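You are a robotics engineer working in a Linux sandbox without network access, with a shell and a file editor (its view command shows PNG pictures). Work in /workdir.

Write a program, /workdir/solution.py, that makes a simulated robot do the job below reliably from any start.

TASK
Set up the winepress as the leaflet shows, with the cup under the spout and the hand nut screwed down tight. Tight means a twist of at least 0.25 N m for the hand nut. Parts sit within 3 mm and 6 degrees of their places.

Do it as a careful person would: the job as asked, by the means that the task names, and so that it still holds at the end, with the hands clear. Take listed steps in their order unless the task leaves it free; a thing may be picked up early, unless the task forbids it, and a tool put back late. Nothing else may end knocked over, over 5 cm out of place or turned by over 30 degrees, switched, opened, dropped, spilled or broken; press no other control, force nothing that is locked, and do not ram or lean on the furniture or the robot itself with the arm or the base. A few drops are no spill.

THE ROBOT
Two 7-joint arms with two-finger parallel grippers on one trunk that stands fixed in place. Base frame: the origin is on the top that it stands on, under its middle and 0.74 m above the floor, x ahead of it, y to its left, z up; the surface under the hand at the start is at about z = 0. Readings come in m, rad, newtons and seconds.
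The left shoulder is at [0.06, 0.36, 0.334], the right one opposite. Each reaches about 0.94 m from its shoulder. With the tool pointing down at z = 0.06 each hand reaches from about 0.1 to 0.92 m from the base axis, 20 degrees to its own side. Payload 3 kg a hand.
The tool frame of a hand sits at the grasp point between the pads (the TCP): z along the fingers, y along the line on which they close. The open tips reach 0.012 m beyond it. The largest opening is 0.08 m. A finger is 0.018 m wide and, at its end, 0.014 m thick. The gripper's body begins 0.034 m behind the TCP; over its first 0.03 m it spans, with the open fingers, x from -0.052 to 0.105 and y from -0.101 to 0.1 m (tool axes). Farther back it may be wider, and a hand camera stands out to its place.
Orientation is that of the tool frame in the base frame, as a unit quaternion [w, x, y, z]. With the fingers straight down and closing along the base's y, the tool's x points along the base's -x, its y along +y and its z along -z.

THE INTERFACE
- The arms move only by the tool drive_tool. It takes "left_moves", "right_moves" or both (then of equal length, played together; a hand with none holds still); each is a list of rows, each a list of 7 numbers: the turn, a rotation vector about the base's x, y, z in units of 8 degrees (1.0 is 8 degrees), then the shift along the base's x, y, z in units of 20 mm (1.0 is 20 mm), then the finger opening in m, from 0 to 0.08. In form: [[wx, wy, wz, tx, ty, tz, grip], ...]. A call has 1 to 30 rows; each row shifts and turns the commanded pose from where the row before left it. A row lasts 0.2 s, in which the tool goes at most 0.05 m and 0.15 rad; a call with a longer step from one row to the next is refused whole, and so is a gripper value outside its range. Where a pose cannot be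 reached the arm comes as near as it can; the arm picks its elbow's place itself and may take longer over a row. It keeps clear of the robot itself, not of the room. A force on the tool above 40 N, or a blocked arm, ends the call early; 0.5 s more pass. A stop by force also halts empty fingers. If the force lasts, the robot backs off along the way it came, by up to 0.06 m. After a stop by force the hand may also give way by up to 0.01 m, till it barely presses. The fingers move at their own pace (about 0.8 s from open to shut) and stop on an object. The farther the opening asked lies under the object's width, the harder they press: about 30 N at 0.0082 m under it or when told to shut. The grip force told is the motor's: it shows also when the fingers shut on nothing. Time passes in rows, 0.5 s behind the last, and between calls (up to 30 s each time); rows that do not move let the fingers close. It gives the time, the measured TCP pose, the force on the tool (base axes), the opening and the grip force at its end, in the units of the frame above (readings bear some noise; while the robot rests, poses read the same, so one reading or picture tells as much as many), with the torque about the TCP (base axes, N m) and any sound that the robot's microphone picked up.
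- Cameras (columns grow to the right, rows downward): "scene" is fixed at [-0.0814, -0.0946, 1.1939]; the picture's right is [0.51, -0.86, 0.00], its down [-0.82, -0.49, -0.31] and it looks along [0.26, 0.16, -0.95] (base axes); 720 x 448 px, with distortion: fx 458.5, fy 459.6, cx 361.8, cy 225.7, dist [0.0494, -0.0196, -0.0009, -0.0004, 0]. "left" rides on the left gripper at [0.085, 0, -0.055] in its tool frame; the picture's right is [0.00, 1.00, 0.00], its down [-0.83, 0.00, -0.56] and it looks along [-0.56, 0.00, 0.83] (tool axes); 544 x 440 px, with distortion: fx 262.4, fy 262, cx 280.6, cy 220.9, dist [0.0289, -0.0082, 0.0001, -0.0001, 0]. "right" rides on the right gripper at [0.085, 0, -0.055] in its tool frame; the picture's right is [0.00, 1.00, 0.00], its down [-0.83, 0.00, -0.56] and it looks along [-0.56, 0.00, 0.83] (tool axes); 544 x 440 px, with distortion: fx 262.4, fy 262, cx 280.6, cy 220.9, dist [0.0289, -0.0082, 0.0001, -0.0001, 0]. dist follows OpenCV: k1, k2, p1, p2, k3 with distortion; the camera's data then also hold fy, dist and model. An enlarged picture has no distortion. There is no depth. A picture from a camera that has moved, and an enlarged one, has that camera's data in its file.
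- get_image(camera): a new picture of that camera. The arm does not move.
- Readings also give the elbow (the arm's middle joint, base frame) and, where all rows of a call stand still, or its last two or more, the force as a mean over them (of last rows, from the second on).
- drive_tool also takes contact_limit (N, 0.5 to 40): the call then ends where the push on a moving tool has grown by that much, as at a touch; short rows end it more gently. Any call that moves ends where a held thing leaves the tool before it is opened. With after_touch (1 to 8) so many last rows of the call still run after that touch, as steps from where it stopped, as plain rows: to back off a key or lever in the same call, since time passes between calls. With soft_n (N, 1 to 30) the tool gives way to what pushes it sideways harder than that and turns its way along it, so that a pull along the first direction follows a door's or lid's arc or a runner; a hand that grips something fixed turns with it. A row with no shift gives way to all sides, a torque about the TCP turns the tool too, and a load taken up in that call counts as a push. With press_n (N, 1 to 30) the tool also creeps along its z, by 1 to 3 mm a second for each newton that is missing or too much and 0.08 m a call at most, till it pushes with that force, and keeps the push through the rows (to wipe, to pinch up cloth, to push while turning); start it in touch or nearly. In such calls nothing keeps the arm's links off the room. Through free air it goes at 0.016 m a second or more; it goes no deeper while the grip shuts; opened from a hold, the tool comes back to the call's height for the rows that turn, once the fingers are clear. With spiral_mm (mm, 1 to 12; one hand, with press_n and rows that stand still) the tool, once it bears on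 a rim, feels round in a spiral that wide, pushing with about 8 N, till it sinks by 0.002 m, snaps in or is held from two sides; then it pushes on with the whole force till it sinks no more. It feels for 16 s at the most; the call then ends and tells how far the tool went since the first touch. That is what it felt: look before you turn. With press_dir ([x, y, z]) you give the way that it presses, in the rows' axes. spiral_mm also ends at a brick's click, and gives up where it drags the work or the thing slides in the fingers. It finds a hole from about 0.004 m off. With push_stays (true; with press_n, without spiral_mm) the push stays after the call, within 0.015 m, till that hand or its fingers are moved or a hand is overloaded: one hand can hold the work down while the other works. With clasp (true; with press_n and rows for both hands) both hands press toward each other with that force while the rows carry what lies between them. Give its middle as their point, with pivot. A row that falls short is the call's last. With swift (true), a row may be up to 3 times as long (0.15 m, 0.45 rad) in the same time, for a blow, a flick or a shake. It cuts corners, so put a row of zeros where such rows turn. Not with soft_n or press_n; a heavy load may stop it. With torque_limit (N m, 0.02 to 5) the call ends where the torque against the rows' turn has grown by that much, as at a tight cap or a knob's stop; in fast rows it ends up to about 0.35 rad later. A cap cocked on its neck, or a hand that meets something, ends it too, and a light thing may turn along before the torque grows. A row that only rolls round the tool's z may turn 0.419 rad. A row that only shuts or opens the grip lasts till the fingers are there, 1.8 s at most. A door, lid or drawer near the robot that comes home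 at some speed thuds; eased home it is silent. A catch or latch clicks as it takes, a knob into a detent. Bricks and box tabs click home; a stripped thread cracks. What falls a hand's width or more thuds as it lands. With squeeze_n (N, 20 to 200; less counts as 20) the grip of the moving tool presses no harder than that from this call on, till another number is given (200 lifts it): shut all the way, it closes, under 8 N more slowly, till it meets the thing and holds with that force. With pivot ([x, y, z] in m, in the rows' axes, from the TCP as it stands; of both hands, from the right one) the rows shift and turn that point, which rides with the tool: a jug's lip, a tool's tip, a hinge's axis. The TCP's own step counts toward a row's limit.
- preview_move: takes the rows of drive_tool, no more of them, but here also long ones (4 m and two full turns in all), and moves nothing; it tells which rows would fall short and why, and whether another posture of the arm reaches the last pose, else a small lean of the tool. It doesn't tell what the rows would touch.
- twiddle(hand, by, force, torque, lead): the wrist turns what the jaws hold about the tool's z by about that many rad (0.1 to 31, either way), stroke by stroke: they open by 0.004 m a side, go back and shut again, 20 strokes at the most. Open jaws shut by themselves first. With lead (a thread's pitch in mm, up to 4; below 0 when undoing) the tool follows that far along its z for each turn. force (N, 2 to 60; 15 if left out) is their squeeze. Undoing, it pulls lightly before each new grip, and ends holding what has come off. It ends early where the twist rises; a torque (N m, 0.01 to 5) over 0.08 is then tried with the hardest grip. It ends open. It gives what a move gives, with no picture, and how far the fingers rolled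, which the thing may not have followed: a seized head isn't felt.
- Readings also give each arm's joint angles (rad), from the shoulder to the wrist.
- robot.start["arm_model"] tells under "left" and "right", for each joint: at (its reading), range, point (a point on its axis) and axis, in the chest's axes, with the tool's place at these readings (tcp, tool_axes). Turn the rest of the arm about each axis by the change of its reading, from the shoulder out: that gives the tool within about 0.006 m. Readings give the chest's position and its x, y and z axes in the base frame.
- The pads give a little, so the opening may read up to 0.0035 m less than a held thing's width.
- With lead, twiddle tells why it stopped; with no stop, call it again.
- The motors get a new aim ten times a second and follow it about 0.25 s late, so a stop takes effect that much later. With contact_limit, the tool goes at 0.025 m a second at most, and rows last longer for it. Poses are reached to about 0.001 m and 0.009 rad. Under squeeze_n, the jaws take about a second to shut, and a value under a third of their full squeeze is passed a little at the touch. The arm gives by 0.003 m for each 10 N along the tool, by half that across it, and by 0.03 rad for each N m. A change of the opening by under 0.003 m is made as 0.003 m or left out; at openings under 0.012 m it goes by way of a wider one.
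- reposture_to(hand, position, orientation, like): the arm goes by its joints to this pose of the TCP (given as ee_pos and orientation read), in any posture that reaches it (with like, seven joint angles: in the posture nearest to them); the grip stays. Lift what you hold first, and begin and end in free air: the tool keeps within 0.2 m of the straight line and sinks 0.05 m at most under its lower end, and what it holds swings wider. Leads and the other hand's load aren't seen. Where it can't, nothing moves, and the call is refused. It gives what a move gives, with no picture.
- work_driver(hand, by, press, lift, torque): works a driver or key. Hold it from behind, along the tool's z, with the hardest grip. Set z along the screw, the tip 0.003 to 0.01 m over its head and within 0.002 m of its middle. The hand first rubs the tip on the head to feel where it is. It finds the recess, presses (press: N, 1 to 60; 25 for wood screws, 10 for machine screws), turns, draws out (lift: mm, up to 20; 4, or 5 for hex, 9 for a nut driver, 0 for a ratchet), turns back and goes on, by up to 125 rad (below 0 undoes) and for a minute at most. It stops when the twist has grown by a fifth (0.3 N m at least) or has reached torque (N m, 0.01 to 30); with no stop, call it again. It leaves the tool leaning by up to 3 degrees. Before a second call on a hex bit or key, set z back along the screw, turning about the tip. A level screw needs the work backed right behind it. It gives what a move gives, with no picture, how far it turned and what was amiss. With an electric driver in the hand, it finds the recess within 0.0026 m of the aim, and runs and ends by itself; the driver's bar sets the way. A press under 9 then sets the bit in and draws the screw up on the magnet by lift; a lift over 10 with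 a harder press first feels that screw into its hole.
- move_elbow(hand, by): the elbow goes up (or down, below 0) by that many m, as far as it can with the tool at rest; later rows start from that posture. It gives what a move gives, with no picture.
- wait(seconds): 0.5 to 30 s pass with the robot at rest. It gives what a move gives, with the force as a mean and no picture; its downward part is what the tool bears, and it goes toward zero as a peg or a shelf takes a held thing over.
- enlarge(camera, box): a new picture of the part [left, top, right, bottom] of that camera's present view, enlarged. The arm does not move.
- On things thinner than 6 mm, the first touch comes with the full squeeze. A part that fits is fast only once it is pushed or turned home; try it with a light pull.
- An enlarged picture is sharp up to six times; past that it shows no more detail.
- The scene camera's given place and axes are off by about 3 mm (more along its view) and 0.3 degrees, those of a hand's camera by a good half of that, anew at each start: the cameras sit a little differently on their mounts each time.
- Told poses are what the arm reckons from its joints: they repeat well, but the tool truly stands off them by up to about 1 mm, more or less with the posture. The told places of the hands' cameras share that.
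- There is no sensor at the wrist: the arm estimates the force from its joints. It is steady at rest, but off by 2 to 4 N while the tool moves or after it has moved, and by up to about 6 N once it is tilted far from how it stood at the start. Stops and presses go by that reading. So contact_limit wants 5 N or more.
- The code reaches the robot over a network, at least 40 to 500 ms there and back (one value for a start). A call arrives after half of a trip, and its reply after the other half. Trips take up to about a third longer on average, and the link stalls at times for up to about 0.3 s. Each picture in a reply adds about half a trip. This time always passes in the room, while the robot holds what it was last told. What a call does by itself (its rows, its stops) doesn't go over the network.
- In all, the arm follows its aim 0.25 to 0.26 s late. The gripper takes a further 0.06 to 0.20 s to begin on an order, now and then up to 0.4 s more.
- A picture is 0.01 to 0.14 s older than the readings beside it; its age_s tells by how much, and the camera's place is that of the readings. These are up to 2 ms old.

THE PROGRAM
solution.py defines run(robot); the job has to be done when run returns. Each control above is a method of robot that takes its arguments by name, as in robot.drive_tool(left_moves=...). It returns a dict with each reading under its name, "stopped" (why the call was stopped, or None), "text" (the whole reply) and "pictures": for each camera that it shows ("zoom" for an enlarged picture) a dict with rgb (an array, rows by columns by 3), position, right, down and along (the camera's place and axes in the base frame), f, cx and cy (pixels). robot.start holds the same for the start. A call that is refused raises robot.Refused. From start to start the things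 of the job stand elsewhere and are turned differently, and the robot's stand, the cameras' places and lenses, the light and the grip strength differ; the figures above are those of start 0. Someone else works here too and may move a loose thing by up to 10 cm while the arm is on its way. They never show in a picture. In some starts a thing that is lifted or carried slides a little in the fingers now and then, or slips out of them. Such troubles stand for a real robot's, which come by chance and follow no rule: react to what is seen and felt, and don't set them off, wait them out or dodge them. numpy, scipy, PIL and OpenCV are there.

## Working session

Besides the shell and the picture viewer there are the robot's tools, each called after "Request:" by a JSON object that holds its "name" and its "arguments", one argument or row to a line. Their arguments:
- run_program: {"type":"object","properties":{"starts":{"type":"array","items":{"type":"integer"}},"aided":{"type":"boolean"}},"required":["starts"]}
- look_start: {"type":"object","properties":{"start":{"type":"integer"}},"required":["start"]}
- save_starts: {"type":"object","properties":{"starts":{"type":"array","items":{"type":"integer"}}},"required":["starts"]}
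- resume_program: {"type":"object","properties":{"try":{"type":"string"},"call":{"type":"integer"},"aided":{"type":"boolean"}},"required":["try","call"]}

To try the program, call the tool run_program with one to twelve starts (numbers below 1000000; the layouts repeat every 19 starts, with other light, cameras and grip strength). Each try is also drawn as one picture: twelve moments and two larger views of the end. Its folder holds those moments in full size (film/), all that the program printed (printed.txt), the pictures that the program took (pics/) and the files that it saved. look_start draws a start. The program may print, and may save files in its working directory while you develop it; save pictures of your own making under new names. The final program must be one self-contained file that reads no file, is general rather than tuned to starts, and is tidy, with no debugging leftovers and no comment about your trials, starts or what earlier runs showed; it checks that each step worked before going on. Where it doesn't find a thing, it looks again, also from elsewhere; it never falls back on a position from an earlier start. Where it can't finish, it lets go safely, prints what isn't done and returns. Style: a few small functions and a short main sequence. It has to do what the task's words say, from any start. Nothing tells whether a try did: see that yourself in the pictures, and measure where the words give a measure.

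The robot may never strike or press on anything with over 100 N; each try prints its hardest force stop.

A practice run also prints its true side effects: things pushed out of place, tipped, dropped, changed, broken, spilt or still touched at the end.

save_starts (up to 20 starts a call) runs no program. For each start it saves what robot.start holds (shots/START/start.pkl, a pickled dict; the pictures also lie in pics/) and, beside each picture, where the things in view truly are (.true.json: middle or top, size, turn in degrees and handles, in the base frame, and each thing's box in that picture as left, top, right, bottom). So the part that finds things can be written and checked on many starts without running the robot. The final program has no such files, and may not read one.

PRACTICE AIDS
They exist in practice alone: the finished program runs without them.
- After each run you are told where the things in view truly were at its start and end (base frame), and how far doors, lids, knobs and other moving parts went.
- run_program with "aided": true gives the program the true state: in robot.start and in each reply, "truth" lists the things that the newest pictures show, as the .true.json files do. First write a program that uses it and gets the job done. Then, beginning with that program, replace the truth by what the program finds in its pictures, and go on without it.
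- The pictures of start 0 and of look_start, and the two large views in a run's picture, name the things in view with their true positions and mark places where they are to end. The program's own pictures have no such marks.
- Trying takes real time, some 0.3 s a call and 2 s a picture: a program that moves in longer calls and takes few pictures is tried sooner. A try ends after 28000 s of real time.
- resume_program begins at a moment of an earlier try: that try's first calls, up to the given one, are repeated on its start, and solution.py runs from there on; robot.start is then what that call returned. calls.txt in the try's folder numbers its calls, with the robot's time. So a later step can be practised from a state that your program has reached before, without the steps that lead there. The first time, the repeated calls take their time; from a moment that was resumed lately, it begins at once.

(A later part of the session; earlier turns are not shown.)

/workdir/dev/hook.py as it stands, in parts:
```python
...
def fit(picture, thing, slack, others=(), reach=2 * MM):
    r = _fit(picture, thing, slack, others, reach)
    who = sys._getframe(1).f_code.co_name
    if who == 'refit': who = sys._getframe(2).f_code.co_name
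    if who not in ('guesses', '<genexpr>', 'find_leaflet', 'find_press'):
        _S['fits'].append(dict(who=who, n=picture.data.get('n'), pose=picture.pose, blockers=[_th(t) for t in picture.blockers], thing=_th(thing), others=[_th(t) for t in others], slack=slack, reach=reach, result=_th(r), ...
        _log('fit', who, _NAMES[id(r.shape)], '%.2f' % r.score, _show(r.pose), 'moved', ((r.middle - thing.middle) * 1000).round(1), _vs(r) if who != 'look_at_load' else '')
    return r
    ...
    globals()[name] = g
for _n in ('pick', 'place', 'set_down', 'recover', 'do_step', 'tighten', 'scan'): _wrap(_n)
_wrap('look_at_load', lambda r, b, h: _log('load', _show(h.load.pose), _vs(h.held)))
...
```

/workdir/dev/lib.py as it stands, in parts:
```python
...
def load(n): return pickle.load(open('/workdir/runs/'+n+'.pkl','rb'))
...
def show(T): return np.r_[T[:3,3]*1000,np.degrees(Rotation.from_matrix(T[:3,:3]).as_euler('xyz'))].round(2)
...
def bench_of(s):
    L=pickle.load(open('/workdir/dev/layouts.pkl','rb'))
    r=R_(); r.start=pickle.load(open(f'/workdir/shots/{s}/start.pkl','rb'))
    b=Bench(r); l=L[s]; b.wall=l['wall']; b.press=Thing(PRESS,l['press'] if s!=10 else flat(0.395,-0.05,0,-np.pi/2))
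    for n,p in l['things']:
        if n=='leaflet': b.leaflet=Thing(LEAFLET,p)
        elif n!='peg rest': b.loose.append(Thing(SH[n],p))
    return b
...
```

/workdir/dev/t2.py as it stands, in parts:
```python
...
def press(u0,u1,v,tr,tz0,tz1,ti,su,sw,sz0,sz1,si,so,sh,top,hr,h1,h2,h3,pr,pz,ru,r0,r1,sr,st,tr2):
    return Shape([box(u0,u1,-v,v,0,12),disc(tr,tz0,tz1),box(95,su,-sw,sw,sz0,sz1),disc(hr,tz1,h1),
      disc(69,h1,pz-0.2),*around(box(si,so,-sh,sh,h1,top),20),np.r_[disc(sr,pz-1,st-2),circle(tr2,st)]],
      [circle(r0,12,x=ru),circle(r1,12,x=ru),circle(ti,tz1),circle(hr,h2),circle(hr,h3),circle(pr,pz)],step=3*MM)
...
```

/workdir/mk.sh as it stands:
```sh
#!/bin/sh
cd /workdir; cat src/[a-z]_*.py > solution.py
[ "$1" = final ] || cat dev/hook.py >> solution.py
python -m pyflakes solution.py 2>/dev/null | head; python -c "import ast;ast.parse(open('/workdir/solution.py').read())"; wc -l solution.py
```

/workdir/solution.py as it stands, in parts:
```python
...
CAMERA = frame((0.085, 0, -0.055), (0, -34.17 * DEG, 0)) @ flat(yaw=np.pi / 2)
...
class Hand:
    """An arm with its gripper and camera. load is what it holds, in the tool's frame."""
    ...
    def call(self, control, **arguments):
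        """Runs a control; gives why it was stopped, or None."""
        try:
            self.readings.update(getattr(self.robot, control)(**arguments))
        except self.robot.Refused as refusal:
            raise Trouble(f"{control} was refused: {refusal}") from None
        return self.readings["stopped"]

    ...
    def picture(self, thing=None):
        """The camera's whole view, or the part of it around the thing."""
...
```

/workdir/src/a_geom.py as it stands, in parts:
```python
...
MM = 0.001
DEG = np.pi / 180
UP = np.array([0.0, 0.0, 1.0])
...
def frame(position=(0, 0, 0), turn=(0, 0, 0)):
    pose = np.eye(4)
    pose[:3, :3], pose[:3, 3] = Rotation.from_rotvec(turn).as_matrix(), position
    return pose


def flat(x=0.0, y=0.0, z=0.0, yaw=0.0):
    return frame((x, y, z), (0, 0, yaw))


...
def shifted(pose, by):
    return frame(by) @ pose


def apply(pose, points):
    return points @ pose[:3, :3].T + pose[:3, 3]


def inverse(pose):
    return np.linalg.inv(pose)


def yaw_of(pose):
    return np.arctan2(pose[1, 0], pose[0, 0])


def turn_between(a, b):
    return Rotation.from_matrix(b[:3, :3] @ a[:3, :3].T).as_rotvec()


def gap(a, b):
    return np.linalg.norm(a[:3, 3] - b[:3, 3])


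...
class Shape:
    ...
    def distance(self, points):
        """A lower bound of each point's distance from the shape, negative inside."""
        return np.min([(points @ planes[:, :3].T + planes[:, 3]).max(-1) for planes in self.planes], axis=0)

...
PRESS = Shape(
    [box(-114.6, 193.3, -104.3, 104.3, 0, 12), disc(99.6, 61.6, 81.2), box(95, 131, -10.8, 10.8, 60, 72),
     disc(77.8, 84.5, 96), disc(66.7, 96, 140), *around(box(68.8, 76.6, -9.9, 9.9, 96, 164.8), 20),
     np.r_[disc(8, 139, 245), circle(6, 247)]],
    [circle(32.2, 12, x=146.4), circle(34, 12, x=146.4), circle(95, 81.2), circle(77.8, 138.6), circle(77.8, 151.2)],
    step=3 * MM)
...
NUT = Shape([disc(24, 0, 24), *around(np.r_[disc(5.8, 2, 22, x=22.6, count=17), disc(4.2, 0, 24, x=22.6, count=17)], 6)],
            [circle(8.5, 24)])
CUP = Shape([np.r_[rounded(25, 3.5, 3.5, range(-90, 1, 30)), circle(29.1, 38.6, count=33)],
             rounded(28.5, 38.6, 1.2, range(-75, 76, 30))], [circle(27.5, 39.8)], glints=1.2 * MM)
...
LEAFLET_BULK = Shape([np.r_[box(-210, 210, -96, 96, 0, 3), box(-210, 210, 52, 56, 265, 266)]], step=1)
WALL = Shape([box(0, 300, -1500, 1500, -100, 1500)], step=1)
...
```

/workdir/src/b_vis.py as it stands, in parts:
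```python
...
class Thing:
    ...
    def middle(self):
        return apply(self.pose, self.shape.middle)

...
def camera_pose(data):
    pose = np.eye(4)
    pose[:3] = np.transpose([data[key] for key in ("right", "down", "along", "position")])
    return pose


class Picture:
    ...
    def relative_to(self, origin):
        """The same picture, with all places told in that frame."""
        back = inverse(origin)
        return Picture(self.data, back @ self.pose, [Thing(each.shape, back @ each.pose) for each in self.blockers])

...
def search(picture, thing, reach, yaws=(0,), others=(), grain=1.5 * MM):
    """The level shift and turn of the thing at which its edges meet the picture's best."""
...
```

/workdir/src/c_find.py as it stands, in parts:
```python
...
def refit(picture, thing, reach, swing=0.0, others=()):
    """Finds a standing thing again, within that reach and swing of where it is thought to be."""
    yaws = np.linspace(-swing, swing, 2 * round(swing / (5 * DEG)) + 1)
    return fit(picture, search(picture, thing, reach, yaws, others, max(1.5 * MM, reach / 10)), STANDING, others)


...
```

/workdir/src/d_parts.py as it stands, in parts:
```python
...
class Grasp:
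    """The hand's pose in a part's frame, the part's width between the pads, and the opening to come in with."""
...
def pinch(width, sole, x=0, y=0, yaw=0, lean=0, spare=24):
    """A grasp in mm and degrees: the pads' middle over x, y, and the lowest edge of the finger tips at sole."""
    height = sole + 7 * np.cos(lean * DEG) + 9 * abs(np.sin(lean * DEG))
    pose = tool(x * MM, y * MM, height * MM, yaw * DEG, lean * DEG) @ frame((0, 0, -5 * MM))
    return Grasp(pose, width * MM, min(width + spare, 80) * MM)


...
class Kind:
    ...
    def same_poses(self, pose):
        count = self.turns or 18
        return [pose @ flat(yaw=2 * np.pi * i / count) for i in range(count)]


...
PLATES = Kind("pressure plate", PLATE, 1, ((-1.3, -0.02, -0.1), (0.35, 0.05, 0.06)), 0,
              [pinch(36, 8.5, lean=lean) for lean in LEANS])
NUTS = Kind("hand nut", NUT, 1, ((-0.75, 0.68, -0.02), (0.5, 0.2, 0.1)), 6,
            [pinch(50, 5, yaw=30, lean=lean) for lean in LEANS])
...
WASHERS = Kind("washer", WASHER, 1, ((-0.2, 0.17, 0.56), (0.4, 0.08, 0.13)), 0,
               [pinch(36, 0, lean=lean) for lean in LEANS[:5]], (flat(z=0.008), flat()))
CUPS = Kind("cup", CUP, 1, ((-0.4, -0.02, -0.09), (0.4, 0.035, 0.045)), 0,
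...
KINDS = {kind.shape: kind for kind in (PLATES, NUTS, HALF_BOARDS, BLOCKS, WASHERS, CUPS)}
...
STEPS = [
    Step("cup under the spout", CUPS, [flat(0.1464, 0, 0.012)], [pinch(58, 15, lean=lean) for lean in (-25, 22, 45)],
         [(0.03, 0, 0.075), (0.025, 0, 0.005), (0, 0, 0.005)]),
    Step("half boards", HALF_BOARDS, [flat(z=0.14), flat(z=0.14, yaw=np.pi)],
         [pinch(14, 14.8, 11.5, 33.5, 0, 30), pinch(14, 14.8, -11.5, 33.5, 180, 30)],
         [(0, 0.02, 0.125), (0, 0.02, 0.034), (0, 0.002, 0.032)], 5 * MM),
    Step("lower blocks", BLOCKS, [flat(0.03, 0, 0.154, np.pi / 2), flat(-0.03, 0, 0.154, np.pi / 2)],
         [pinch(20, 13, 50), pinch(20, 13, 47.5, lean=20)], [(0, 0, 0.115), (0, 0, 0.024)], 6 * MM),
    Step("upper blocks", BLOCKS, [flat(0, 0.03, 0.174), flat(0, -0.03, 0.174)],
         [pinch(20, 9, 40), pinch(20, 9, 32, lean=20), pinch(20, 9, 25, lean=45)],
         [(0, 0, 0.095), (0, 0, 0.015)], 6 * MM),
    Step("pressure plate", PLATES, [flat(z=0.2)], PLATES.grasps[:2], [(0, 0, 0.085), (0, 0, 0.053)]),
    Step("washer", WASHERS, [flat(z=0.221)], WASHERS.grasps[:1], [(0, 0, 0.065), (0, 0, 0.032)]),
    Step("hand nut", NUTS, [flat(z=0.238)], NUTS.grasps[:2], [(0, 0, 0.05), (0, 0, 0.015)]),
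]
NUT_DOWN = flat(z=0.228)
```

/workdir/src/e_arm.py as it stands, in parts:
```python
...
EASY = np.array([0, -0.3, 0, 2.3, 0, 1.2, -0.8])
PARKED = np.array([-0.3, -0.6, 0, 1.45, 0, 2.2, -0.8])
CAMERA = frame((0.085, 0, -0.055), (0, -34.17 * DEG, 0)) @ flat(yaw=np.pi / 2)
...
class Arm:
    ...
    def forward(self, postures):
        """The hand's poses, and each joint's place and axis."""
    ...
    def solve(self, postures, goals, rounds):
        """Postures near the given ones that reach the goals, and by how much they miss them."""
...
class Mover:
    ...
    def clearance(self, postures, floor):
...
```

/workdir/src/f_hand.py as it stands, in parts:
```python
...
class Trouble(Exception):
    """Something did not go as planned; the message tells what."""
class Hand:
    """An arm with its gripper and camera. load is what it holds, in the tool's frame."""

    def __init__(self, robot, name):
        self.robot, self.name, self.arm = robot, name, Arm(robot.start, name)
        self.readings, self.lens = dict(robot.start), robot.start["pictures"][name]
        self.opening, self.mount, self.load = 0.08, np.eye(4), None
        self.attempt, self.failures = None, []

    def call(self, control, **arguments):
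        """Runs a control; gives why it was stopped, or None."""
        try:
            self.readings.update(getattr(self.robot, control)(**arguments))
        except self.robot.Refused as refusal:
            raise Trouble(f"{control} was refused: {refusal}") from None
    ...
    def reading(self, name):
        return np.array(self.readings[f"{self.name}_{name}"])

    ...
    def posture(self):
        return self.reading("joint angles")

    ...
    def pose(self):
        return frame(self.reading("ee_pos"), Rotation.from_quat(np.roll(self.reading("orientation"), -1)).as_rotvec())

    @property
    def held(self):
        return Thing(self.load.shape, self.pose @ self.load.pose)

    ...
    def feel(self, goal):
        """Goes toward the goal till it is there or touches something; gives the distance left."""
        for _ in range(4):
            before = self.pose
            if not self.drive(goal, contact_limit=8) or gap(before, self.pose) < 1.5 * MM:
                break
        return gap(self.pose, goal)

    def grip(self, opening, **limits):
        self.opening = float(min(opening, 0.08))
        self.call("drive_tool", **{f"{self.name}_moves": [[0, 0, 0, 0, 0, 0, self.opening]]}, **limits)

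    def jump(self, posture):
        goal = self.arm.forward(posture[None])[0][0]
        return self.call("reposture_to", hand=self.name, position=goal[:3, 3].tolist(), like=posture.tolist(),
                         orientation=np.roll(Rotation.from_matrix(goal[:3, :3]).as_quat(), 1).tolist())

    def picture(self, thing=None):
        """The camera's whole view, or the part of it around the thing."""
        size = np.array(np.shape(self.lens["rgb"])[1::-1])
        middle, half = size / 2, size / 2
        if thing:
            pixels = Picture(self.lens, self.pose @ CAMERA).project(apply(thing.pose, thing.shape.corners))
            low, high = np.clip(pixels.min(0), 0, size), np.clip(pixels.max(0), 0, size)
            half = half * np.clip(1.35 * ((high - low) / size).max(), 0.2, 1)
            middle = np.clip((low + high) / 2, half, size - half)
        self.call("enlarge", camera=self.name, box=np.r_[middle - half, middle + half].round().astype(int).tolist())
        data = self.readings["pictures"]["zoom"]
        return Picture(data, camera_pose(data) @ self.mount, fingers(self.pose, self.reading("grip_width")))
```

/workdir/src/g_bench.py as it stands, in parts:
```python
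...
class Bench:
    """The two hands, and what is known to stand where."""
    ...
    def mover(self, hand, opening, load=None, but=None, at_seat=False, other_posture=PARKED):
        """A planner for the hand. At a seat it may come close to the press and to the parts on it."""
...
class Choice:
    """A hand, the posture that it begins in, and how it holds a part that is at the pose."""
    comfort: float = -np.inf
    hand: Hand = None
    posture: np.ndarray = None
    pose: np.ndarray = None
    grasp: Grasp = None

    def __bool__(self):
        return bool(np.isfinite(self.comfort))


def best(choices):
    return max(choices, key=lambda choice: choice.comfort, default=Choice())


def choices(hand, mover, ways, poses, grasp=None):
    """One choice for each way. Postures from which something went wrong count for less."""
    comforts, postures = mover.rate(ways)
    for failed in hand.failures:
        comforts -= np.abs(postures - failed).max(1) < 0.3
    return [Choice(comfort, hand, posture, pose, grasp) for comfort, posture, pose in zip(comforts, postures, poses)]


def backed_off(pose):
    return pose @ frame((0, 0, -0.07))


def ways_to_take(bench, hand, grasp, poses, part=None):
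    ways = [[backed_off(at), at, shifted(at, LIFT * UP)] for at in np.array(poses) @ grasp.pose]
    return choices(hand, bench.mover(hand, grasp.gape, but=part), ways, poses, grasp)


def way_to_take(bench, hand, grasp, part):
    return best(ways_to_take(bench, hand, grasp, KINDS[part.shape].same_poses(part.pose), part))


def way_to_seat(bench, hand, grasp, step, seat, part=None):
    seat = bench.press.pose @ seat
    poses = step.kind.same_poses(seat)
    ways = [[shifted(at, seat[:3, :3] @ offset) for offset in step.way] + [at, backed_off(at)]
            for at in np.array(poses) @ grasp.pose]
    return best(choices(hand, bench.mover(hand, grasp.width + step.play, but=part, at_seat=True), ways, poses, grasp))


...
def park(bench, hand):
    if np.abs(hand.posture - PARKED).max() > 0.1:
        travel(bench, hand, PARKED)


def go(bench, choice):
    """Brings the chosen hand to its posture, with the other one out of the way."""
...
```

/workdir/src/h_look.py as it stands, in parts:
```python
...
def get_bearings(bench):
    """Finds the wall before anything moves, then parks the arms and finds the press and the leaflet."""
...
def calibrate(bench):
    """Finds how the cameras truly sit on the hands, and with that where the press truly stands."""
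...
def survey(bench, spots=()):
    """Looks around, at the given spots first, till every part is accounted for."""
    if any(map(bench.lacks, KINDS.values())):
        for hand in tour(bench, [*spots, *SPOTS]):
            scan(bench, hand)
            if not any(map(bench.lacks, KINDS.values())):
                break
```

```bash
cd /workdir; export OMP_NUM_THREADS=1 OPENBLAS_NUM_THREADS=1; cat > dev/t24.py <<'E'
exec(open('dev/lib.py').read())
for s in range(19):
    b=bench_of(s); out=[]
    for h in b.hands:
        P=np.array([[q0,q1,0,1.45,0,2.2,-0.8] for q0,q1 in ((-.3,-.6),(-.3,-.8),(-.3,-1.0),(0.1,-0.8))])
        out.append((b.mover(h,0.08).clearance(P,0)*1000).round())
    print(s,show(inverse(b.wall))[[0,5]].round(),show(b.press.pose)[[0,1,5]].round(),*out)
print(b.hands[0].arm.forward(P)[0][:,:3,3], b.hands[0].arm.forward(P)[1][:,3])
E
python dev/t24.py | sed 's/  */ /g'; ls runs/013_start1/pics | sed 's/[0-9]*_//' | sort | uniq -c; grep -n -i "stopped\|rose" runs/008_start0/printed.txt runs/009_start0/printed.txt | cut -c1-260 | tail -8; cat dev/e5.py | head -40
```

```text
0 [-828. 0.] [394. 51. -90.] [50. 42. 50. 40.] [50. 42. 50. 40.]
1 [-828. 0.] [395. 53. -90.] [50. 42. 50. 40.] [50. 42. 50. 40.]
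2 [-828. 0.] [396. 50. -90.] [50. 42. 50. 40.] [50. 42. 50. 40.]
3 [-828. 0.] [394. -55. -90.] [50. 42. 50. 40.] [50. 42. 50. 40.]
4 [-828. 0.] [396. 152. -90.] [50. 42. 50. 40.] [50. 42. 50. 40.]
5 [-624. 45.] [ 317. 51. -135.] [50. 42. 50. 40.] [-2. 42. 50. 40.]
6 [-824. 0.] [394. 47. -91.] [50. 42. 50. 40.] [50. 42. 50. 40.]
7 [-820. -0.] [400. 144. -90.] [50. 42. 50. 40.] [50. 42. 50. 40.]
8 [-824. -0.] [397. 51. -90.] [50. 42. 50. 40.] [50. 42. 50. 40.]
9 [-832. 0.] [394. 45. -91.] [50. 42. 50. 40.] [50. 42. 50. 40.]
10 [-828. 0.] [395. -50. -90.] [50. 42. 50. 40.] [50. 42. 50. 40.]
11 [-820. -0.] [400. -45. -90.] [50. 42. 50. 40.] [50. 42. 50. 40.]
12 [-828. 0.] [387. 155. -90.] [50. 42. 50. 40.] [50. 42. 50. 40.]
13 [-780. 0.] [356. 48. -91.] [50. 42. 50. 40.] [50. 42. 50. 40.]
14 [-828. -0.] [395. 43. -90.] [50. 42. 50. 40.] [50. 42. 50. 40.]
15 [-832. 0.] [ 393. -150. -90.] [50. 42. 50. 40.] [50. 42. 50. 40.]
16 [-828. 0.] [401. 51. -90.] [50. 42. 50. 40.] [50. 42. 50. 40.]
17 [-832. 0.] [399. 56. -90.] [50. 42. 50. 40.] [50. 42. 50. 40.]
18 [-828. 0.] [396. -50. -90.] [50. 42. 50. 40.] [50. 42. 50. 40.]
[[0.2799 0.4281 0.7587]
 [0.1949 0.4018 0.7959]
 [0.1045 0.3739 0.8148]
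 [0.2006 0.346 0.7959]] [[-0.0455 0.3274 0.6413]
 [-0.1017 0.3101 0.6132]
 [-0.1515 0.2947 0.574 ]
 [-0.1084 0.377 0.6132]]
      1 left.json
      1 left.png
      1 right.json
      1 right.png
      1 scene.json
      1 scene.png
    109 zoom.json
    109 zoom.png
runs/009_start0/printed.txt:2:    ['t: 507.5', 'right_ee_pos: [0.3949, 0.0501, 0.2392]', 'right_orientation: [-0.004, -0.26, 0.966, 0.003]', 'right_contact_force: [0.7, 0.0, 0.0]', 'right_mean force: [0.76, -0.01, 0.03]', 'right_ft_torque: [0.34, 0.07, 0.0]', 
runs/009_start0/printed.txt:4:    ['t: 511.5', 'right_ee_pos: [0.395, 0.0501, 0.2392]', 'right_orientation: [-0.003, -0.26, 0.966, 0.003]', 'right_contact_force: [1.3, 0.2, 0.0]', 'right_mean force: [0.72, -0.05, 0.46]', 'right_ft_torque: [0.34, 0.2, 0.02]', '
runs/009_start0/printed.txt:5:    ['t: 512.7', 'right_ee_pos: [0.395, 0.0501, 0.2392]', 'right_orientation: [-0.003, -0.25, 0.968, 0.002]', 'right_contact_force: [1.3, -0.8, -0.1]', 'right_ft_torque: [0.51, 0.24, 0.41]', 'right_grip_width: 0.0494', 'right_fing
runs/009_start0/printed.txt:6:    ['t: 514.0', 'right_ee_pos: [0.395, 0.0501, 0.2391]', 'right_orientation: [-0.003, -0.236, 0.972, 0.002]', 'right_contact_force: [0.4, -1.3, 1.5]', 'right_ft_torque: [-0.1, -0.04, 0.55]', 'right_grip_width: 0.0494', 'right_fin
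runs/009_start0/printed.txt:7:    ['t: 515.3', 'right_ee_pos: [0.395, 0.0501, 0.2391]', 'right_orientation: [-0.002, -0.22, 0.976, 0.001]', 'right_contact_force: [1.3, -1.5, -0.3]', 'right_ft_torque: [0.86, 0.27, 0.76]', 'right_grip_width: 0.0494', 'right_fing
runs/009_start0/printed.txt:8:    ['t: 516.6', 'right_ee_pos: [0.3949, 0.0501, 0.2391]', 'right_orientation: [-0.002, -0.204, 0.979, 0.001]', 'right_contact_force: [1.4, -1.1, 1.0]', 'right_ft_torque: [-0.37, 0.12, 0.57]', 'right_grip_width: 0.0494', 'right_fi
runs/009_start0/printed.txt:9:    ['t: 517.9', 'right_ee_pos: [0.3949, 0.0501, 0.2391]', 'right_orientation: [-0.002, -0.187, 0.982, 0.001]', 'right_contact_force: [1.7, 0.8, 0.2]', 'right_ft_torque: [-0.45, 0.1, 0.73]', 'right_grip_width: 0.0494', 'right_fing
runs/009_start0/printed.txt:10:    ['t: 519.2', 'right_ee_pos: [0.3949, 0.0501, 0.2391]', 'right_orientation: [-0.003, -0.171, 0.985, 0.001]', 'right_contact_force: [0.7, -0.1, 0.0]', 'right_ft_torque: [0.54, 0.21, 1.04]', 'right_grip_width: 0.0494', 'right_fi
def run(robot):
    b = Bot(robot); out={}
    b.upd(robot.wait(seconds=0.5))
    b.psi={'left':-1.57,'right':0}
    D=np.radians
    A=np.array
    C=A([0.3947,0.0507,0])
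    goy(b,'left',A([0.35,0.5,0.42]),0)
    def shot(n,h):
        out[n]=b.zoom(h,[0,0,544,440]); out[n]['tool']=b.pose(h)
    def tr(h,name):
        r=robot.get_image(camera=h)
        for t in r['truth']:
            if name in t['name'] and t['centre'][2]>0.05: print('   TRUTH',t['name'],t['centre'],t['yaw'],t['tilt'],t['foot_top_z'])
    h='right'
    for k,(c,yaw,slot,psi,g,z) in enumerate([((0.237,-0.387),15,(0,0.03),0,(0.0505,0,0.0265),0.152),((0.313,-0.257),-47,(0,-0.03),0,(0.0505,0,0.0265),0.152),
            ((0.174,-0.176),47,(0.03,0),90,(0.04,0,0.021),0.172),((0.186,-0.008),59,(-0.03,0),90,(0.04,0,0.021),0.172)]):
        p=A([*c,0])+Rz(D(yaw))@A(g)
        b.grip[h]=0.045
        goy(b,h,p+[0,0,0.27],D(yaw))
        goy(b,h,p+[0,0,0.08],D(yaw)); shot(f'bl{k}_h',h)
        goy(b,h,p,D(yaw),contact_limit=8)
        grip(b,h,0.0)
        goy(b,h,p+[0,0,0.28],D(yaw)); shot(f'bl{k}_in',h); tr(h,'block')
        q=C+[*slot,z]+Rz(D(psi))@A(g)
        goy(b,h,q+[0,0,0.12],D(psi))
        goy(b,h,q+[0,0,0.025],D(psi)); shot(f'bl{k}_pre',h); tr(h,'block')
        r=goy(b,h,q+[0,0,-0.002],D(psi),contact_limit=5); shot(f'bl{k}_down',h)
        grip(b,h,0.025)
        goy(b,h,q+A([0,0,0.03]),D(psi),contact_limit=6); 
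        goy(b,h,q+A([0,0,0.14]),D(psi)); shot(f'bl{k}_post',h); tr(h,'block')
    goy(b,h,A([0.35,-0.45,0.40]),0,0)
    h='left'
    for n,c,yaw,gz,foot,z,w in [('plate',(0.501,0.234),-45,0.020,0,0.198,0.06),('washer',(0.505,0.411),-45,0.017,0.008,0.219,0.06)]:
        p=A([*c,gz]); b.grip[h]=w
        goy(b,h,p+[0,0,0.28],D(yaw))
        goy(b,h,p+[0,0,0.08],D(yaw)); shot(f'{n}_h',h)
        goy(b,h,p,D(yaw),contact_limit=8)
        grip(b,h,0.0)
        goy(b,h,p+[0,0,0.29],D(yaw)); shot(f'{n}_in',h); tr(h,n)
```

```bash
cd /workdir; cat src/[a-z]_*.py > solution.py; cat >> solution.py <<'E'

def run(robot):
    np.set_printoptions(precision=2, suppress=True, linewidth=200)
    h = Hand(robot, "left")
    def show(T): return np.r_[T[:3, 3] * 1000, np.degrees(Rotation.from_matrix(T[:3, :3] @ np.diag([-1,1,-1])).as_rotvec())]
    total = np.zeros(3); h.call("wait", seconds=0.5); first = None
    rng = np.random.default_rng(1)
    for k, d in enumerate([(0,0,0),(0,0,0),(1,0,0),(0,1,0),(0,0,5),(5,0,0),(0,-10,0),(0,0,20),(0,0,20),(-20,0,0),(0,-40,0),(-40,0,0),(0,0,40),(0,0,0),(0,0,-40),(40,0,0),(0,40,0),(0,0,0)]):
        total += d
        h.call("drive_tool", left_moves=[[0,0,0,*(np.array(d)/40).tolist(),0.08]]*2)
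        a = show(h.pose); p = h.picture(); c = show(p.pose @ inverse(CAMERA))
        first = c if first is None else first
        print(d, 'ee', a - first - np.r_[total,0,0,0], 'cam', c - first - np.r_[total,0,0,0])
E
```

```text
(no output)
```

Request:
{"name": "run_program", "arguments": {
  "starts": [1],
  "aided": true
}}

```text
start 1: the program ran to its end; ended at 26 s after 37 calls; force stops 0; side effects: none; picture: runs/014_start1/film.png
truly, at the start (base frame, m): half board middle [0.182, 0.037, 0.015], turned -97.0 degrees; notched block middle [0.312, -0.408, 0.013], turned -162.0 degrees; notched block middle [0.214, -0.184, 0.013], turned -61.0 degrees; half board middle [0.33, 0.336, 0.015], turned 113.0 degrees; notched block middle [0.616, -0.059, 0.013], turned 24.0 degrees; notched block middle [0.629, -0.194, 0.013], turned -62.0 degrees; pressure plate middle [0.632, 0.037, 0.011], turned 178.0 degrees; thick washer middle [0.487, 0.253, 0.012], turned -73.0 degrees; enamel cup middle [0.524, -0.304, 0.02], turned 173.0 degrees; hand nut middle [0.142, 0.181, 0.012], turned 160.0 degrees; leaflet middle [0.696, 0.315, 0.133], turned -88.0 degrees; peg rest middle [0.487, 0.253, 0.007], turned -73.0 degrees
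truly, at the end (base frame, m): half board middle [0.182, 0.037, 0.015], turned -97.0 degrees; notched block middle [0.312, -0.408, 0.013], turned -162.0 degrees; notched block middle [0.214, -0.184, 0.013], turned -61.0 degrees; half board middle [0.33, 0.336, 0.015], turned 113.0 degrees; notched block middle [0.616, -0.059, 0.013], turned 24.0 degrees; notched block middle [0.629, -0.194, 0.013], turned -62.0 degrees; pressure plate middle [0.632, 0.037, 0.011], turned 178.0 degrees; thick washer middle [0.487, 0.253, 0.012], turned -73.0 degrees; enamel cup middle [0.524, -0.304, 0.02], turned 173.0 degrees; hand nut middle [0.142, 0.181, 0.012], turned 160.0 degrees; leaflet middle [0.696, 0.315, 0.133], turned -88.0 degrees; peg rest middle [0.487, 0.253, 0.007], turned -73.0 degrees
(0, 0, 0) ee [ 0.55  1.51 -0.77  0.04  0.05  0.09] cam [0. 0. 0. 0. 0. 0.]
(0, 0, 0) ee [ 0.55  1.51 -0.77  0.04  0.05  0.09] cam [0. 0. 0. 0. 0. 0.]
(1, 0, 0) ee [ 0.35  1.71 -0.87  0.04  0.05  0.09] cam [-0.11  0.19 -0.5   0.01  0.   -0.01]
(0, 1, 0) ee [ 0.35  0.61 -0.77  0.04  0.05  0.09] cam [-0.1  -0.82 -0.39  0.   -0.   -0.01]
(0, 0, 5) ee [ 0.45  0.51 -0.97  0.04  0.05  0.09] cam [-0.1  -0.63 -0.49  0.   -0.   -0.02]
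(5, 0, 0) ee [ 0.55  0.61 -0.87  0.04  0.05  0.09] cam [ 0.19 -0.84 -0.02  0.01  0.01 -0.03]
(0, -10, 0) ee [ 1.15  1.31 -0.47  0.04  0.05 -0.02] cam [ 0.49 -0.22 -0.12  0.01  0.01 -0.02]
(0, 0, 20) ee [ 0.55  1.01 -0.97  0.04  0.05  0.09] cam [ 0.19 -0.49 -0.71  0.01  0.01  0.  ]
(0, 0, 20) ee [ 0.35  1.21 -0.57  0.04  0.05 -0.02] cam [ 0.19 -0.19 -0.22  0.01  0.01 -0.  ]
(-20, 0, 0) ee [ 0.25  1.11 -0.87  0.04  0.05 -0.02] cam [-0.21  0.    0.1  -0.    0.   -0.  ]
(0, -40, 0) ee [0.25 0.81 0.03 0.16 0.05 0.09] cam [ 0.07 -0.61 -0.23  0.03  0.03 -0.03]
(-40, 0, 0) ee [ 0.55  1.61 -0.67  0.04 -0.06  0.09] cam [-0.19 -0.03 -0.29  0.   -0.01  0.04]
(0, 0, 40) ee [ 0.45  1.41 -0.97  0.04  0.05 -0.02] cam [-0.21 -0.22 -0.62  0.    0.01 -0.02]
(0, 0, 0) ee [ 0.45  1.41 -0.97  0.04  0.05  0.09] cam [-0.21 -0.22 -0.62  0.    0.01 -0.01]
(0, 0, -40) ee [ 0.25  1.51 -1.07  0.04  0.17  0.09] cam [ 0.07 -0.42 -0.15  0.    0.03 -0.02]
(40, 0, 0) ee [ 0.65  1.41 -0.67  0.04  0.17 -0.02] cam [ 0.17 -0.02 -0.65 -0.01  0.03 -0.01]
(0, 40, 0) ee [ 0.15  1.21 -0.67 -0.07  0.05 -0.02] cam [-0.41 -0.53 -0.22 -0.04  0.01 -0.  ]
(0, 0, 0) ee [ 0.15  1.21 -0.67  0.04  0.05 -0.02] cam [-0.41 -0.63 -0.32 -0.    0.01 -0.02]
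```

```bash
cd /workdir; python - <<'E'
def sub(p,*pairs):
    s=open(p).read()
    for a,b in pairs:
        assert s.count(a)==1,(p,a,s.count(a)); s=s.replace(a,b)
    open(p,'w').write(s)
sub('src/e_arm.py',("PARKED = np.array([-0.3, -0.6,","PARKED = np.array([-0.3, -0.8,"))
sub('src/d_parts.py',
 ("[pinch(20, 13, 50), pinch(20, 13, 47.5, lean=20)]","[pinch(20, 17.3, 42), pinch(20, 14, 44, lean=20), pinch(20, 13, 46, lean=40)],\n        "),
 ("        , [(0, 0, 0.115)","         [(0, 0, 0.115)"),
 ("flat(0, 0.03, 0.174), flat(0, -0.03, 0.174)","flat(0, 0.03, 0.172), flat(0, -0.03, 0.172)"),
 ("[pinch(20, 9, 40), pinch(20, 9, 32, lean=20), pinch(20, 9, 25, lean=45)]","[pinch(20, 11, 40), pinch(20, 11, 32, lean=20), pinch(20, 11, 25, lean=45)]"),
 ("[(0, 0, 0.095), (0, 0, 0.015)]","[(0, 0, 0.097), (0, 0, 0.015)]"),
 ("[flat(z=0.2)], PLATES.grasps[:2], [(0, 0, 0.085), (0, 0, 0.053)]","[flat(z=0.198)], PLATES.grasps[:2], [(0, 0, 0.087), (0, 0, 0.055)]"),
 ("[flat(z=0.221)], WASHERS.grasps[:1], [(0, 0, 0.065), (0, 0, 0.032)]","[flat(z=0.219)], WASHERS.grasps[:1], [(0, 0, 0.066), (0, 0, 0.034)]"),
 ("pinch(36, 0, lean=lean)","pinch(36, 1, lean=lean)"),
 ("(0.025, 0, 0.005), (0, 0, 0.005)","(0.025, 0, 0.004), (0, 0, 0.004)"),
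 ("flat(z=0.228)","flat(z=0.226)"))
sub('src/f_hand.py',
 ('''    """An arm with its gripper and camera. load is what it holds, in the tool's frame."""
''','''    """An arm with its gripper and camera.

    load: what it holds, in the tool's frame. way_out: the poses that lead from where it is back into free air.
    mount: how its camera sits off its told place. drift: how the pose reading is off the camera's steadier one.
    """
'''),
 ('''        self.opening, self.mount, self.load = 0.08, np.eye(4), None
''','''        self.opening, self.load, self.way_out = 0.08, None, []
        self.mount, self.drift = np.eye(4), np.eye(4)
'''),
 ('''        return frame(self.reading("ee_pos"), Rotation.from_quat(np.roll(self.reading("orientation"), -1)).as_rotvec())
''','''        turn = Rotation.from_quat(np.roll(self.reading("orientation"), -1)).as_rotvec()
        return frame(self.reading("ee_pos"), turn) @ self.drift
'''),
 ('''        goal = self.arm.forward(posture[None])[0][0]
''','''        goal, self.drift = self.arm.forward(posture[None])[0][0], np.eye(4)
'''),
 ('''        data = self.readings["pictures"]["zoom"]
''','''        data = self.readings["pictures"]["zoom"]
        self.drift = self.drift @ inverse(self.pose @ CAMERA) @ camera_pose(data) @ inverse(CAMERA)
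'''))
s=open('src/f_hand.py').read()
s=s.replace("self.drift @ inverse(self.pose @ CAMERA) @ camera_pose(data) @ inverse(CAMERA)","self.drift @ inverse(self.pose) @ camera_pose(data) @ inverse(CAMERA)")
open('src/f_hand.py','w').write(s)
sub('src/g_bench.py',
 ('''    """A hand, the posture that it begins in, and how it holds a part that is at the pose."""
    comfort: float = -np.inf
    hand: Hand = None
    posture: np.ndarray = None
''','''    """A hand, the posture that it begins in, the poses it goes through, and how it holds a part that is at the pose."""
    comfort: float = -np.inf
    hand: Hand = None
    posture: np.ndarray = None
    way: list = None
'''),
 ('''    return [Choice(comfort, hand, posture, pose, grasp) for comfort, posture, pose in zip(comforts, postures, poses)]
''','''    return [Choice(comfort, hand, *each, grasp) for comfort, *each in zip(comforts, postures, ways, poses)]
'''),
 ('''def way_to_seat(bench, hand, grasp, step, seat, part=None):
    seat = bench.press.pose @ seat
    poses = step.kind.same_poses(seat)
    ways = [[shifted(at, seat[:3, :3] @ offset) for offset in step.way] + [at, backed_off(at)]
            for at in np.array(poses) @ grasp.pose]
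    return best(choices(hand, bench.mover(hand, grasp.width + step.play, but=part, at_seat=True), ways, poses, grasp))
''','''def way_to_seat(bench, hand, grasp, step, seat, part=None, misplaced=None):
    """The way on to the seat; or, for a part that lies misplaced there, the same way backward."""
    seat, grasp = bench.press.pose @ seat, Grasp(grasp.pose, grasp.width, grasp.width + step.play)
    poses = step.kind.same_poses(misplaced.pose if misplaced else seat)
    ways = [[shifted(at, seat[:3, :3] @ offset) for offset in step.way] + [at, backed_off(at)]
            for at in np.array(poses) @ grasp.pose]
    mover = bench.mover(hand, grasp.gape, but=misplaced or part, at_seat=True)
    return best(choices(hand, mover, [way[::-1] for way in ways] if misplaced else ways, poses, grasp))
'''))
E
cat > src/i_work.py <<'E'


# ---------------------------------------------------------------- handling the parts

HELD = [5 * MM, 5 * MM, 1 * MM, 0.5 * DEG, 0.5 * DEG, 0.7 * DEG]
KNOWN = [1.5 * MM, 1.5 * MM, 1 * MM, 0.15 * DEG, 0.15 * DEG, 0.5 * DEG]
SEATED = [3 * MM, 3 * MM, 1 * MM, 0.7 * DEG, 0.7 * DEG, 5 * DEG]
PADS = frame(turn=(np.pi / 2, 0, 0))


def clearest(things):
    return max(things, key=lambda thing: thing.score)


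def reach(hand, goal, slack=3 * MM):
    if (left := hand.feel(goal)) > slack:
        raise Trouble(f"the {hand.name} hand stopped {left / MM:.0f} mm short")


def venture(hand, goal):
    """Goes to a goal in close quarters, and notes the way back."""
    hand.way_out.insert(0, hand.pose)
    reach(hand, goal)


def withdraw(hand):
    while hand.way_out:
        reach(hand, hand.way_out[0], 0.01)
        del hand.way_out[0]


def look_at_load(bench, hand):
    """Measures how the load sits between the pads, where it may have slid or swung."""
    shape, picture = hand.load.shape, hand.picture(hand.held).relative_to(hand.pose @ PADS)
    others = [Thing(PRESS, inverse(hand.pose @ PADS) @ bench.press.pose)]
    before = inverse(PADS) @ hand.load.pose

    def sought(pose, reach):
        return search(picture, Thing(shape, pose), reach, others=others, grain=max(0.8 * MM, reach / 8))

    same = clearest(fit(picture, sought(flat(z=aside) @ before, 4 * MM), HELD, others) for aside in (0, -2 * MM, 2 * MM))
    if same.score < 0.8:
        swung = sorted((sought(flat(yaw=swing * DEG) @ before, 0.012) for swing in range(-30, 31, 3)),
                       key=lambda thing: thing.score)
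        swung = clearest(fit(picture, each, HELD[:5] + [3 * DEG], others) for each in swung[-3:])
        same = swung if swung.score > same.score + 0.1 else same
    if same.score < 0.45:
        raise Trouble(f"the {KINDS[shape].name} does not show in the hand")
    hand.load = Thing(shape, PADS @ same.pose, same.score)


def look_at_press(bench, hand):
    """The press's pose as the hand's camera sees it from where it is."""
    picture = hand.picture()
    press = fit(picture, bench.press, KNOWN, bench.seated + ([hand.held] if hand.load else []))
    return (press if press.score > 0.45 else bench.press).pose


def pick(bench, choice, part):
    hand, grasp, kind = choice.hand, choice.grasp, KINDS[part.shape]
    hand.grip(grasp.gape)
    go(bench, choice)
    seen = refit(hand.picture(part), Thing(part.shape, choice.pose), 0.012, 10 * DEG, bench.things(but=part))
    bench.loose.remove(part)
    bench.last_seen = [part.middle[:2]]
    if seen.score < 0.55:
        raise Trouble(f"the {kind.name} is no longer where it was")
    at = seen.pose @ grasp.pose
    venture(hand, at @ frame((0, 0, -0.045)))
    venture(hand, at)
    hand.grip(0, squeeze_n=kind.squeeze)
    if abs(hand.reading("grip_width") - grasp.width) > 4 * MM:
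        hand.grip(grasp.gape)
        raise Trouble(f"the fingers did not close on the {kind.name}")
    hand.load = Thing(part.shape, inverse(grasp.pose))
    hand.way_out = [shifted(at, (pose - choice.way[1])[:3, 3]) for pose in choice.way[2:]]
    withdraw(hand)
    look_at_load(bench, hand)


def lower(hand, pose):
    """Brings the load down on to the pose, and a little farther if nothing bears it there."""
    goal = pose @ inverse(hand.load.pose)
    hand.way_out.insert(0, hand.pose)
    hand.feel(shifted(goal, -2 * MM * UP))
    if (left := (hand.pose - goal)[2, 3]) > 4.5 * MM:
        raise Trouble(f"the {KINDS[hand.load.shape].name} was stopped {left / MM:.0f} mm too high")


def let_go(hand, play):
    hand.grip(hand.reading("grip_width") + play)
    hand.load, hand.way_out = None, [backed_off(hand.pose)]
    withdraw(hand)


def hold_of(hand):
    return Grasp(inverse(hand.load.pose), float(hand.reading("grip_width")), 0.08)


def align(bench, hand, wanted):
    """Steers the load to a pose told in the press's frame, by sight of both; gives the press's pose as seen."""
    for _ in range(4):
        look_at_load(bench, hand)
        press = look_at_press(bench, hand)
        goal = press @ wanted @ inverse(hand.load.pose)
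        if gap(hand.held.pose, press @ wanted) < 0.8 * MM and np.linalg.norm(turn_between(goal, hand.pose)) < DEG:
            break
        reach(hand, goal)
    return press


def place(bench, choice, step, seat):
    hand = choice.hand
    go(bench, choice)
    target = inverse(bench.press.pose) @ choice.pose
    stops = [shifted(target, seat[:3, :3] @ offset) for offset in step.way]
    for stop in stops[1:]:
        look_at_load(bench, hand)
        venture(hand, bench.press.pose @ stop @ inverse(hand.load.pose))
    lower(hand, align(bench, hand, stops[-1]) @ target)
    let_go(hand, step.play)
    check_seat(bench, hand, Thing(step.kind.shape, target))


def check_seat(bench, hand, wanted):
    """Books the part as seated if it shows at the wanted pose on the press, or as loose if it shows near it."""
    wanted = Thing(wanted.shape, look_at_press(bench, hand) @ wanted.pose)
    picture, others = hand.picture(wanted), [bench.press, *bench.seated]
    part = fit(picture, search(picture, wanted, 3 * MM, others=others, grain=0.8 * MM), SEATED, others)
    if part.score < 0.7:
        guesses = (search(picture, Thing(wanted.shape, shifted(wanted.pose, high * MM * UP)), 0.012,
                          np.arange(-10, 11, 5) * DEG, others) for high in (0, 3, 6))
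        aside = clearest(fit(picture, guess, [5 * MM] * 3 + [5 * DEG] * 3, others) for guess in guesses)
        part = aside if aside.score > part.score + 0.1 else part
    off, turn = np.linalg.norm(part.middle - wanted.middle), np.linalg.norm(turn_between(part.pose, wanted.pose))
    if part.score < 0.45:
        raise Trouble(f"the {KINDS[part.shape].name} does not show on its seat")
    if off > 2.3 * MM or turn > 4.5 * DEG:
        bench.loose.append(part)
        raise Trouble(f"the {KINDS[part.shape].name} is {off / MM:.1f} mm and {turn / DEG:.0f} degrees off its seat")
    bench.seated.append(part)


def free_poses(bench, kind):
    """Poses on open table, well away from everything."""
    spots = np.array([(x, y, 0.01) for x in np.arange(0.24, 0.66, 0.05) for y in np.arange(-0.4, 0.41, 0.05)])
    things = [Thing(WALL, bench.wall), Thing(LEAFLET_BULK, bench.leaflet.pose), *bench.things()]
    room = np.min([thing.distance(spots) for thing in things], axis=0)
    spots = spots[room > kind.shape.radius + 0.035]
    yaws = np.arange(0, 360, 30) * DEG
    return [flat(x, y, 0, yaw) @ frame(-kind.shape.middle * (1, 1, 0))
            for x, y, _ in spots[::len(spots) // 24 + 1] for yaw in yaws]


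def set_down(bench, hand, holds=()):
    """Puts the load on the table, if possible where one of the holds (a hand and its grasp) can take it."""
    kind, hold = KINDS[hand.load.shape], hold_of(hand)
    hold.gape = hold.width + 0.012
    ways = list(filter(None, ways_to_take(bench, hand, hold, free_poses(bench, kind))))
    if not ways:
        raise Trouble(f"no room to put the {kind.name} down")
    poses = [way.pose for way in ways]
    later = [[way.comfort for way in ways_to_take(bench, *each, poses)] for each in holds]
    for way, comfort in zip(ways, np.max(later + [[-2] * len(ways)], axis=0)):
        way.comfort += comfort
    choice = best(ways)
    choice.posture = hand.arm.solve(choice.posture[None], choice.way[-1][None], 8)[0][0]
    go(bench, choice)
    with suppress(Trouble):
        look_at_load(bench, hand)
    hand.feel(shifted(choice.pose @ inverse(hand.load.pose), 0.02 * UP))
    with suppress(Trouble):
        lower(hand, choice.pose)
    bench.loose.append(Thing(kind.shape, choice.pose))
    let_go(hand, 0.012)


def fetch(bench, step, seats):
    """Picks up the handiest part; or moves an awkward one to where it can be taken well."""
    parts = [part for part in bench.loose if part.shape is step.kind.shape]
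    if not parts:
        raise Trouble(f"no {step.kind.name} was found")
    for part, seat in product(parts, seats):
        if np.linalg.norm(part.middle - apply(bench.press.pose @ seat, part.shape.middle)) < 0.02:
            return pick(bench, best(way_to_seat(bench, hand, grasp, step, seat, misplaced=part)
                                    for hand in bench.hands for grasp in step.grasps), part)
    options, holds = [], []
    for hand, grasp in product(bench.hands, step.grasps):
        if seating := best(way_to_seat(bench, hand, grasp, step, seat, parts[0]) for seat in seats):
            holds.append((hand, grasp))
            options += [(seating.comfort, way_to_take(bench, hand, grasp, part), part) for part in parts]
    if not holds:
        raise Trouble("the seat is out of reach")
    _, choice, part = max(options, key=lambda option: option[0] + option[1].comfort)
    if choice:
        return pick(bench, choice, part)
    choice = best(way_to_take(bench, hand, grasp, parts[0]) for hand in bench.hands for grasp in step.kind.grasps)
    pick(bench, choice, parts[0])
    set_down(bench, choice.hand, holds)


def deliver(bench, hand, step, seats):
    """Seats the hand's load and strikes that seat off the list; puts the load down if it is held too awkwardly."""
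    ways = [way_to_seat(bench, hand, hold_of(hand), step, seat) for seat in seats]
    which = np.argmax([way.comfort for way in ways])
    if ways[which].comfort < -0.5:
        return set_down(bench, hand)
    place(bench, ways[which], step, seats[which])
    del seats[which]


def recover(bench):
    """Backs the hands out of whatever they were doing; frees one that is not sure of its load."""
    for hand in bench.hands:
        if hand.attempt is not None:
            hand.failures.append(hand.attempt)
        with suppress(Trouble):
            withdraw(hand)
        hand.attempt, hand.way_out = None, []
        if hand.load and hand.reading("grip_width") < 5 * MM:
            hand.load, bench.last_seen = None, [hand.pose[:2, 3]]
        if hand.load:
            try:
                look_at_load(bench, hand)
            except Trouble:
                with suppress(Trouble):
                    set_down(bench, hand)


def do_step(bench, step):
    seats = list(step.seats)
    for _ in range(6 + 6 * len(seats)):
        try:
            if holding := [hand for hand in bench.hands if hand.load]:
                deliver(bench, holding[0], step, seats)
            else:
                survey(bench, bench.last_seen)
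                fetch(bench, step, seats)
        except Trouble as trouble:
            print(f"{step.name}: {trouble}")
            recover(bench)
        if not seats:
            return
    raise Trouble("too many tries")


def tighten(bench):
    """Screws the hand nut down till the twist is reached, and checks that it has come down on the washer."""
    nut, grasp = bench.seated.pop(), NUTS.grasps[0]
    poses = NUTS.same_poses(flat(*nut.pose[:3, 3], yaw_of(nut.pose)))
    ways = [way for hand in bench.hands for way in choices(
        hand, bench.mover(hand, grasp.gape, at_seat=True), [[backed_off(at), at] for at in poses @ grasp.pose], poses)]
    for way in filter(None, ways):
        way.comfort -= 0.3 * abs(way.posture[6] - EASY[6])
    choice = best(ways)
    hand = choice.hand
    hand.grip(grasp.gape)
    go(bench, choice)
    nut = fit(hand.picture(nut), Thing(NUT, choice.pose), SEATED, bench.things())
    venture(hand, flat(*nut.pose[:3, 3], yaw_of(nut.pose)) @ grasp.pose)
    for _ in range(4):
        if stopped := hand.call("twiddle", hand=hand.name, by=31, force=15, torque=0.45, lead=2):
            break
    hand.opening, hand.way_out = 0.08, [backed_off(hand.pose)]
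    withdraw(hand)
    down = Thing(NUT, look_at_press(bench, hand) @ NUT_DOWN)
    picture = hand.picture(down)
    nut = fit(picture, search(picture, down, 2 * MM, np.arange(0, 60, 4) * DEG), SEATED, bench.things())


def run(robot):
    bench = Bench(robot)
    try:
        get_bearings(bench)
        calibrate(bench)
        for step in STEPS:
            do_step(bench, step)
        tighten(bench)
        for hand in bench.hands:
            park(bench, hand)
    except Trouble as trouble:
        print("Not done:", trouble)
E
python - <<'E'
p='/workdir/dev/hook.py'; s=open(p).read()
s=s.replace("    if who == 'refit': who = sys._getframe(2).f_code.co_name\n","""    k = 1
    while who in ('refit', '<genexpr>', 'clearest', '<listcomp>', '<lambda>'):
        k += 1; who = sys._getframe(k).f_code.co_name
""").replace("not in ('guesses', '<genexpr>', 'find_leaflet', 'find_press')","not in ('guesses', 'find_leaflet', 'find_press')")
s=s.replace("for _n in ('pick', 'place',","for _n in ('pick', 'place', 'fetch',")
open(p,'w').write(s)
E
./mk.sh; sed -n '/^STEPS/,$p' src/d_parts.py
cat > dev/t13.py <<'E'
exec(open('dev/lib.py').read())
for s in [int(a) for a in sys.argv[1:]] or range(19):
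    b=bench_of(s); out=[]; t0=time.time()
    for step in STEPS:
        S=np.array([[way_to_seat(b,h,g,step,seat,next((p for p in b.loose if p.shape is CUP),None)).comfort for h in b.hands for g in step.grasps] for seat in step.seats])
        if S.max(1).min()<1 or len(sys.argv)>1: out.append('\n SEAT '+step.name+str(S.round(1)))
        for part in b.loose:
            if part.shape is step.kind.shape:
                T=np.array([way_to_take(b,h,g,part).comfort for h in b.hands for g in step.grasps])
                c=np.minimum(S,T).max(1)
                if np.isinf(c).all():
                    r=best(way_to_take(b,h,g,part) for h in b.hands for g in step.kind.grasps)
                    out.append('%s(%.2f,%.2f,%.0f)%.1f'%(step.name[:6],*part.middle[:2],np.degrees(yaw_of(part.pose)),r.comfort))
    print(s,' '.join(out),round(time.time()-t0),flush=True)
E
export OMP_NUM_THREADS=1 OPENBLAS_NUM_THREADS=1; (python dev/t13.py > my/t13.txt 2>&1 &); python dev/t13.py 0 5
```

```text
1378 solution.py
STEPS = [
    Step("cup under the spout", CUPS, [flat(0.1464, 0, 0.012)], [pinch(58, 15, lean=lean) for lean in (-25, 22, 45)],
         [(0.03, 0, 0.075), (0.025, 0, 0.004), (0, 0, 0.004)]),
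    Step("half boards", HALF_BOARDS, [flat(z=0.14), flat(z=0.14, yaw=np.pi)],
         [pinch(14, 14.8, 11.5, 33.5, 0, 30), pinch(14, 14.8, -11.5, 33.5, 180, 30)],
         [(0, 0.02, 0.125), (0, 0.02, 0.034), (0, 0.002, 0.032)], 5 * MM),
    Step("lower blocks", BLOCKS, [flat(0.03, 0, 0.154, np.pi / 2), flat(-0.03, 0, 0.154, np.pi / 2)],
         [pinch(20, 17.3, 42), pinch(20, 14, 44, lean=20), pinch(20, 13, 46, lean=40)],
         [(0, 0, 0.115), (0, 0, 0.024)], 6 * MM),
    Step("upper blocks", BLOCKS, [flat(0, 0.03, 0.172), flat(0, -0.03, 0.172)],
         [pinch(20, 11, 40), pinch(20, 11, 32, lean=20), pinch(20, 11, 25, lean=45)],
         [(0, 0, 0.097), (0, 0, 0.015)], 6 * MM),
    Step("pressure plate", PLATES, [flat(z=0.198)], PLATES.grasps[:2], [(0, 0, 0.087), (0, 0, 0.055)]),
    Step("washer", WASHERS, [flat(z=0.219)], WASHERS.grasps[:1], [(0, 0, 0.066), (0, 0, 0.034)]),
    Step("hand nut", NUTS, [flat(z=0.238)], NUTS.grasps[:2], [(0, 0, 0.05), (0, 0, 0.015)]),
]
NUT_DOWN = flat(z=0.226)
0 
 SEAT cup under the spout[[ 1.9 -inf  1.9  1.8 -inf  1.8]] 
 SEAT half boards[[1.2 1.1 0.9 1.2]
 [0.7 1.2 1.2 1. ]] 
 SEAT lower blocks[[1.4 1.1 1.2 1.4 1.1 1.2]
 [1.4 1.1 1.2 1.4 1.1 1.2]] 
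 SEAT upper blocks[[1.8 1.9 1.6 1.8 1.9 1.6]
 [1.8 1.9 1.6 1.8 1.9 1.6]] 
 SEAT pressure plate[[1.3 1.2 1.3 1.2]] 
 SEAT washer[[2. 2.]] 
 SEAT hand nut[[2. 2. 2. 2.]] 7
5 
 SEAT cup under the spout[[ 1.5 -inf  1.   0.7 -inf -inf]] 
 SEAT half boards[[ 1.1  1.1 -inf  1.2]
 [ 0.9  1.1  1.2  1. ]] 
 SEAT lower blocks[[1.4 1.1 1.3 1.4 1.  1.2]
 [1.4 1.1 1.3 1.4 1.  1.2]] 
 SEAT upper blocks[[1.8 1.9 1.5 1.8 1.9 1.6]
 [1.7 1.9 1.5 1.8 1.9 1.6]] 
 SEAT pressure plate[[1.3 1.2 1.3 1.2]] 
 SEAT washer[[2. 2.]] 
 SEAT hand nut[[2. 2. 2. 2.]] 7
```

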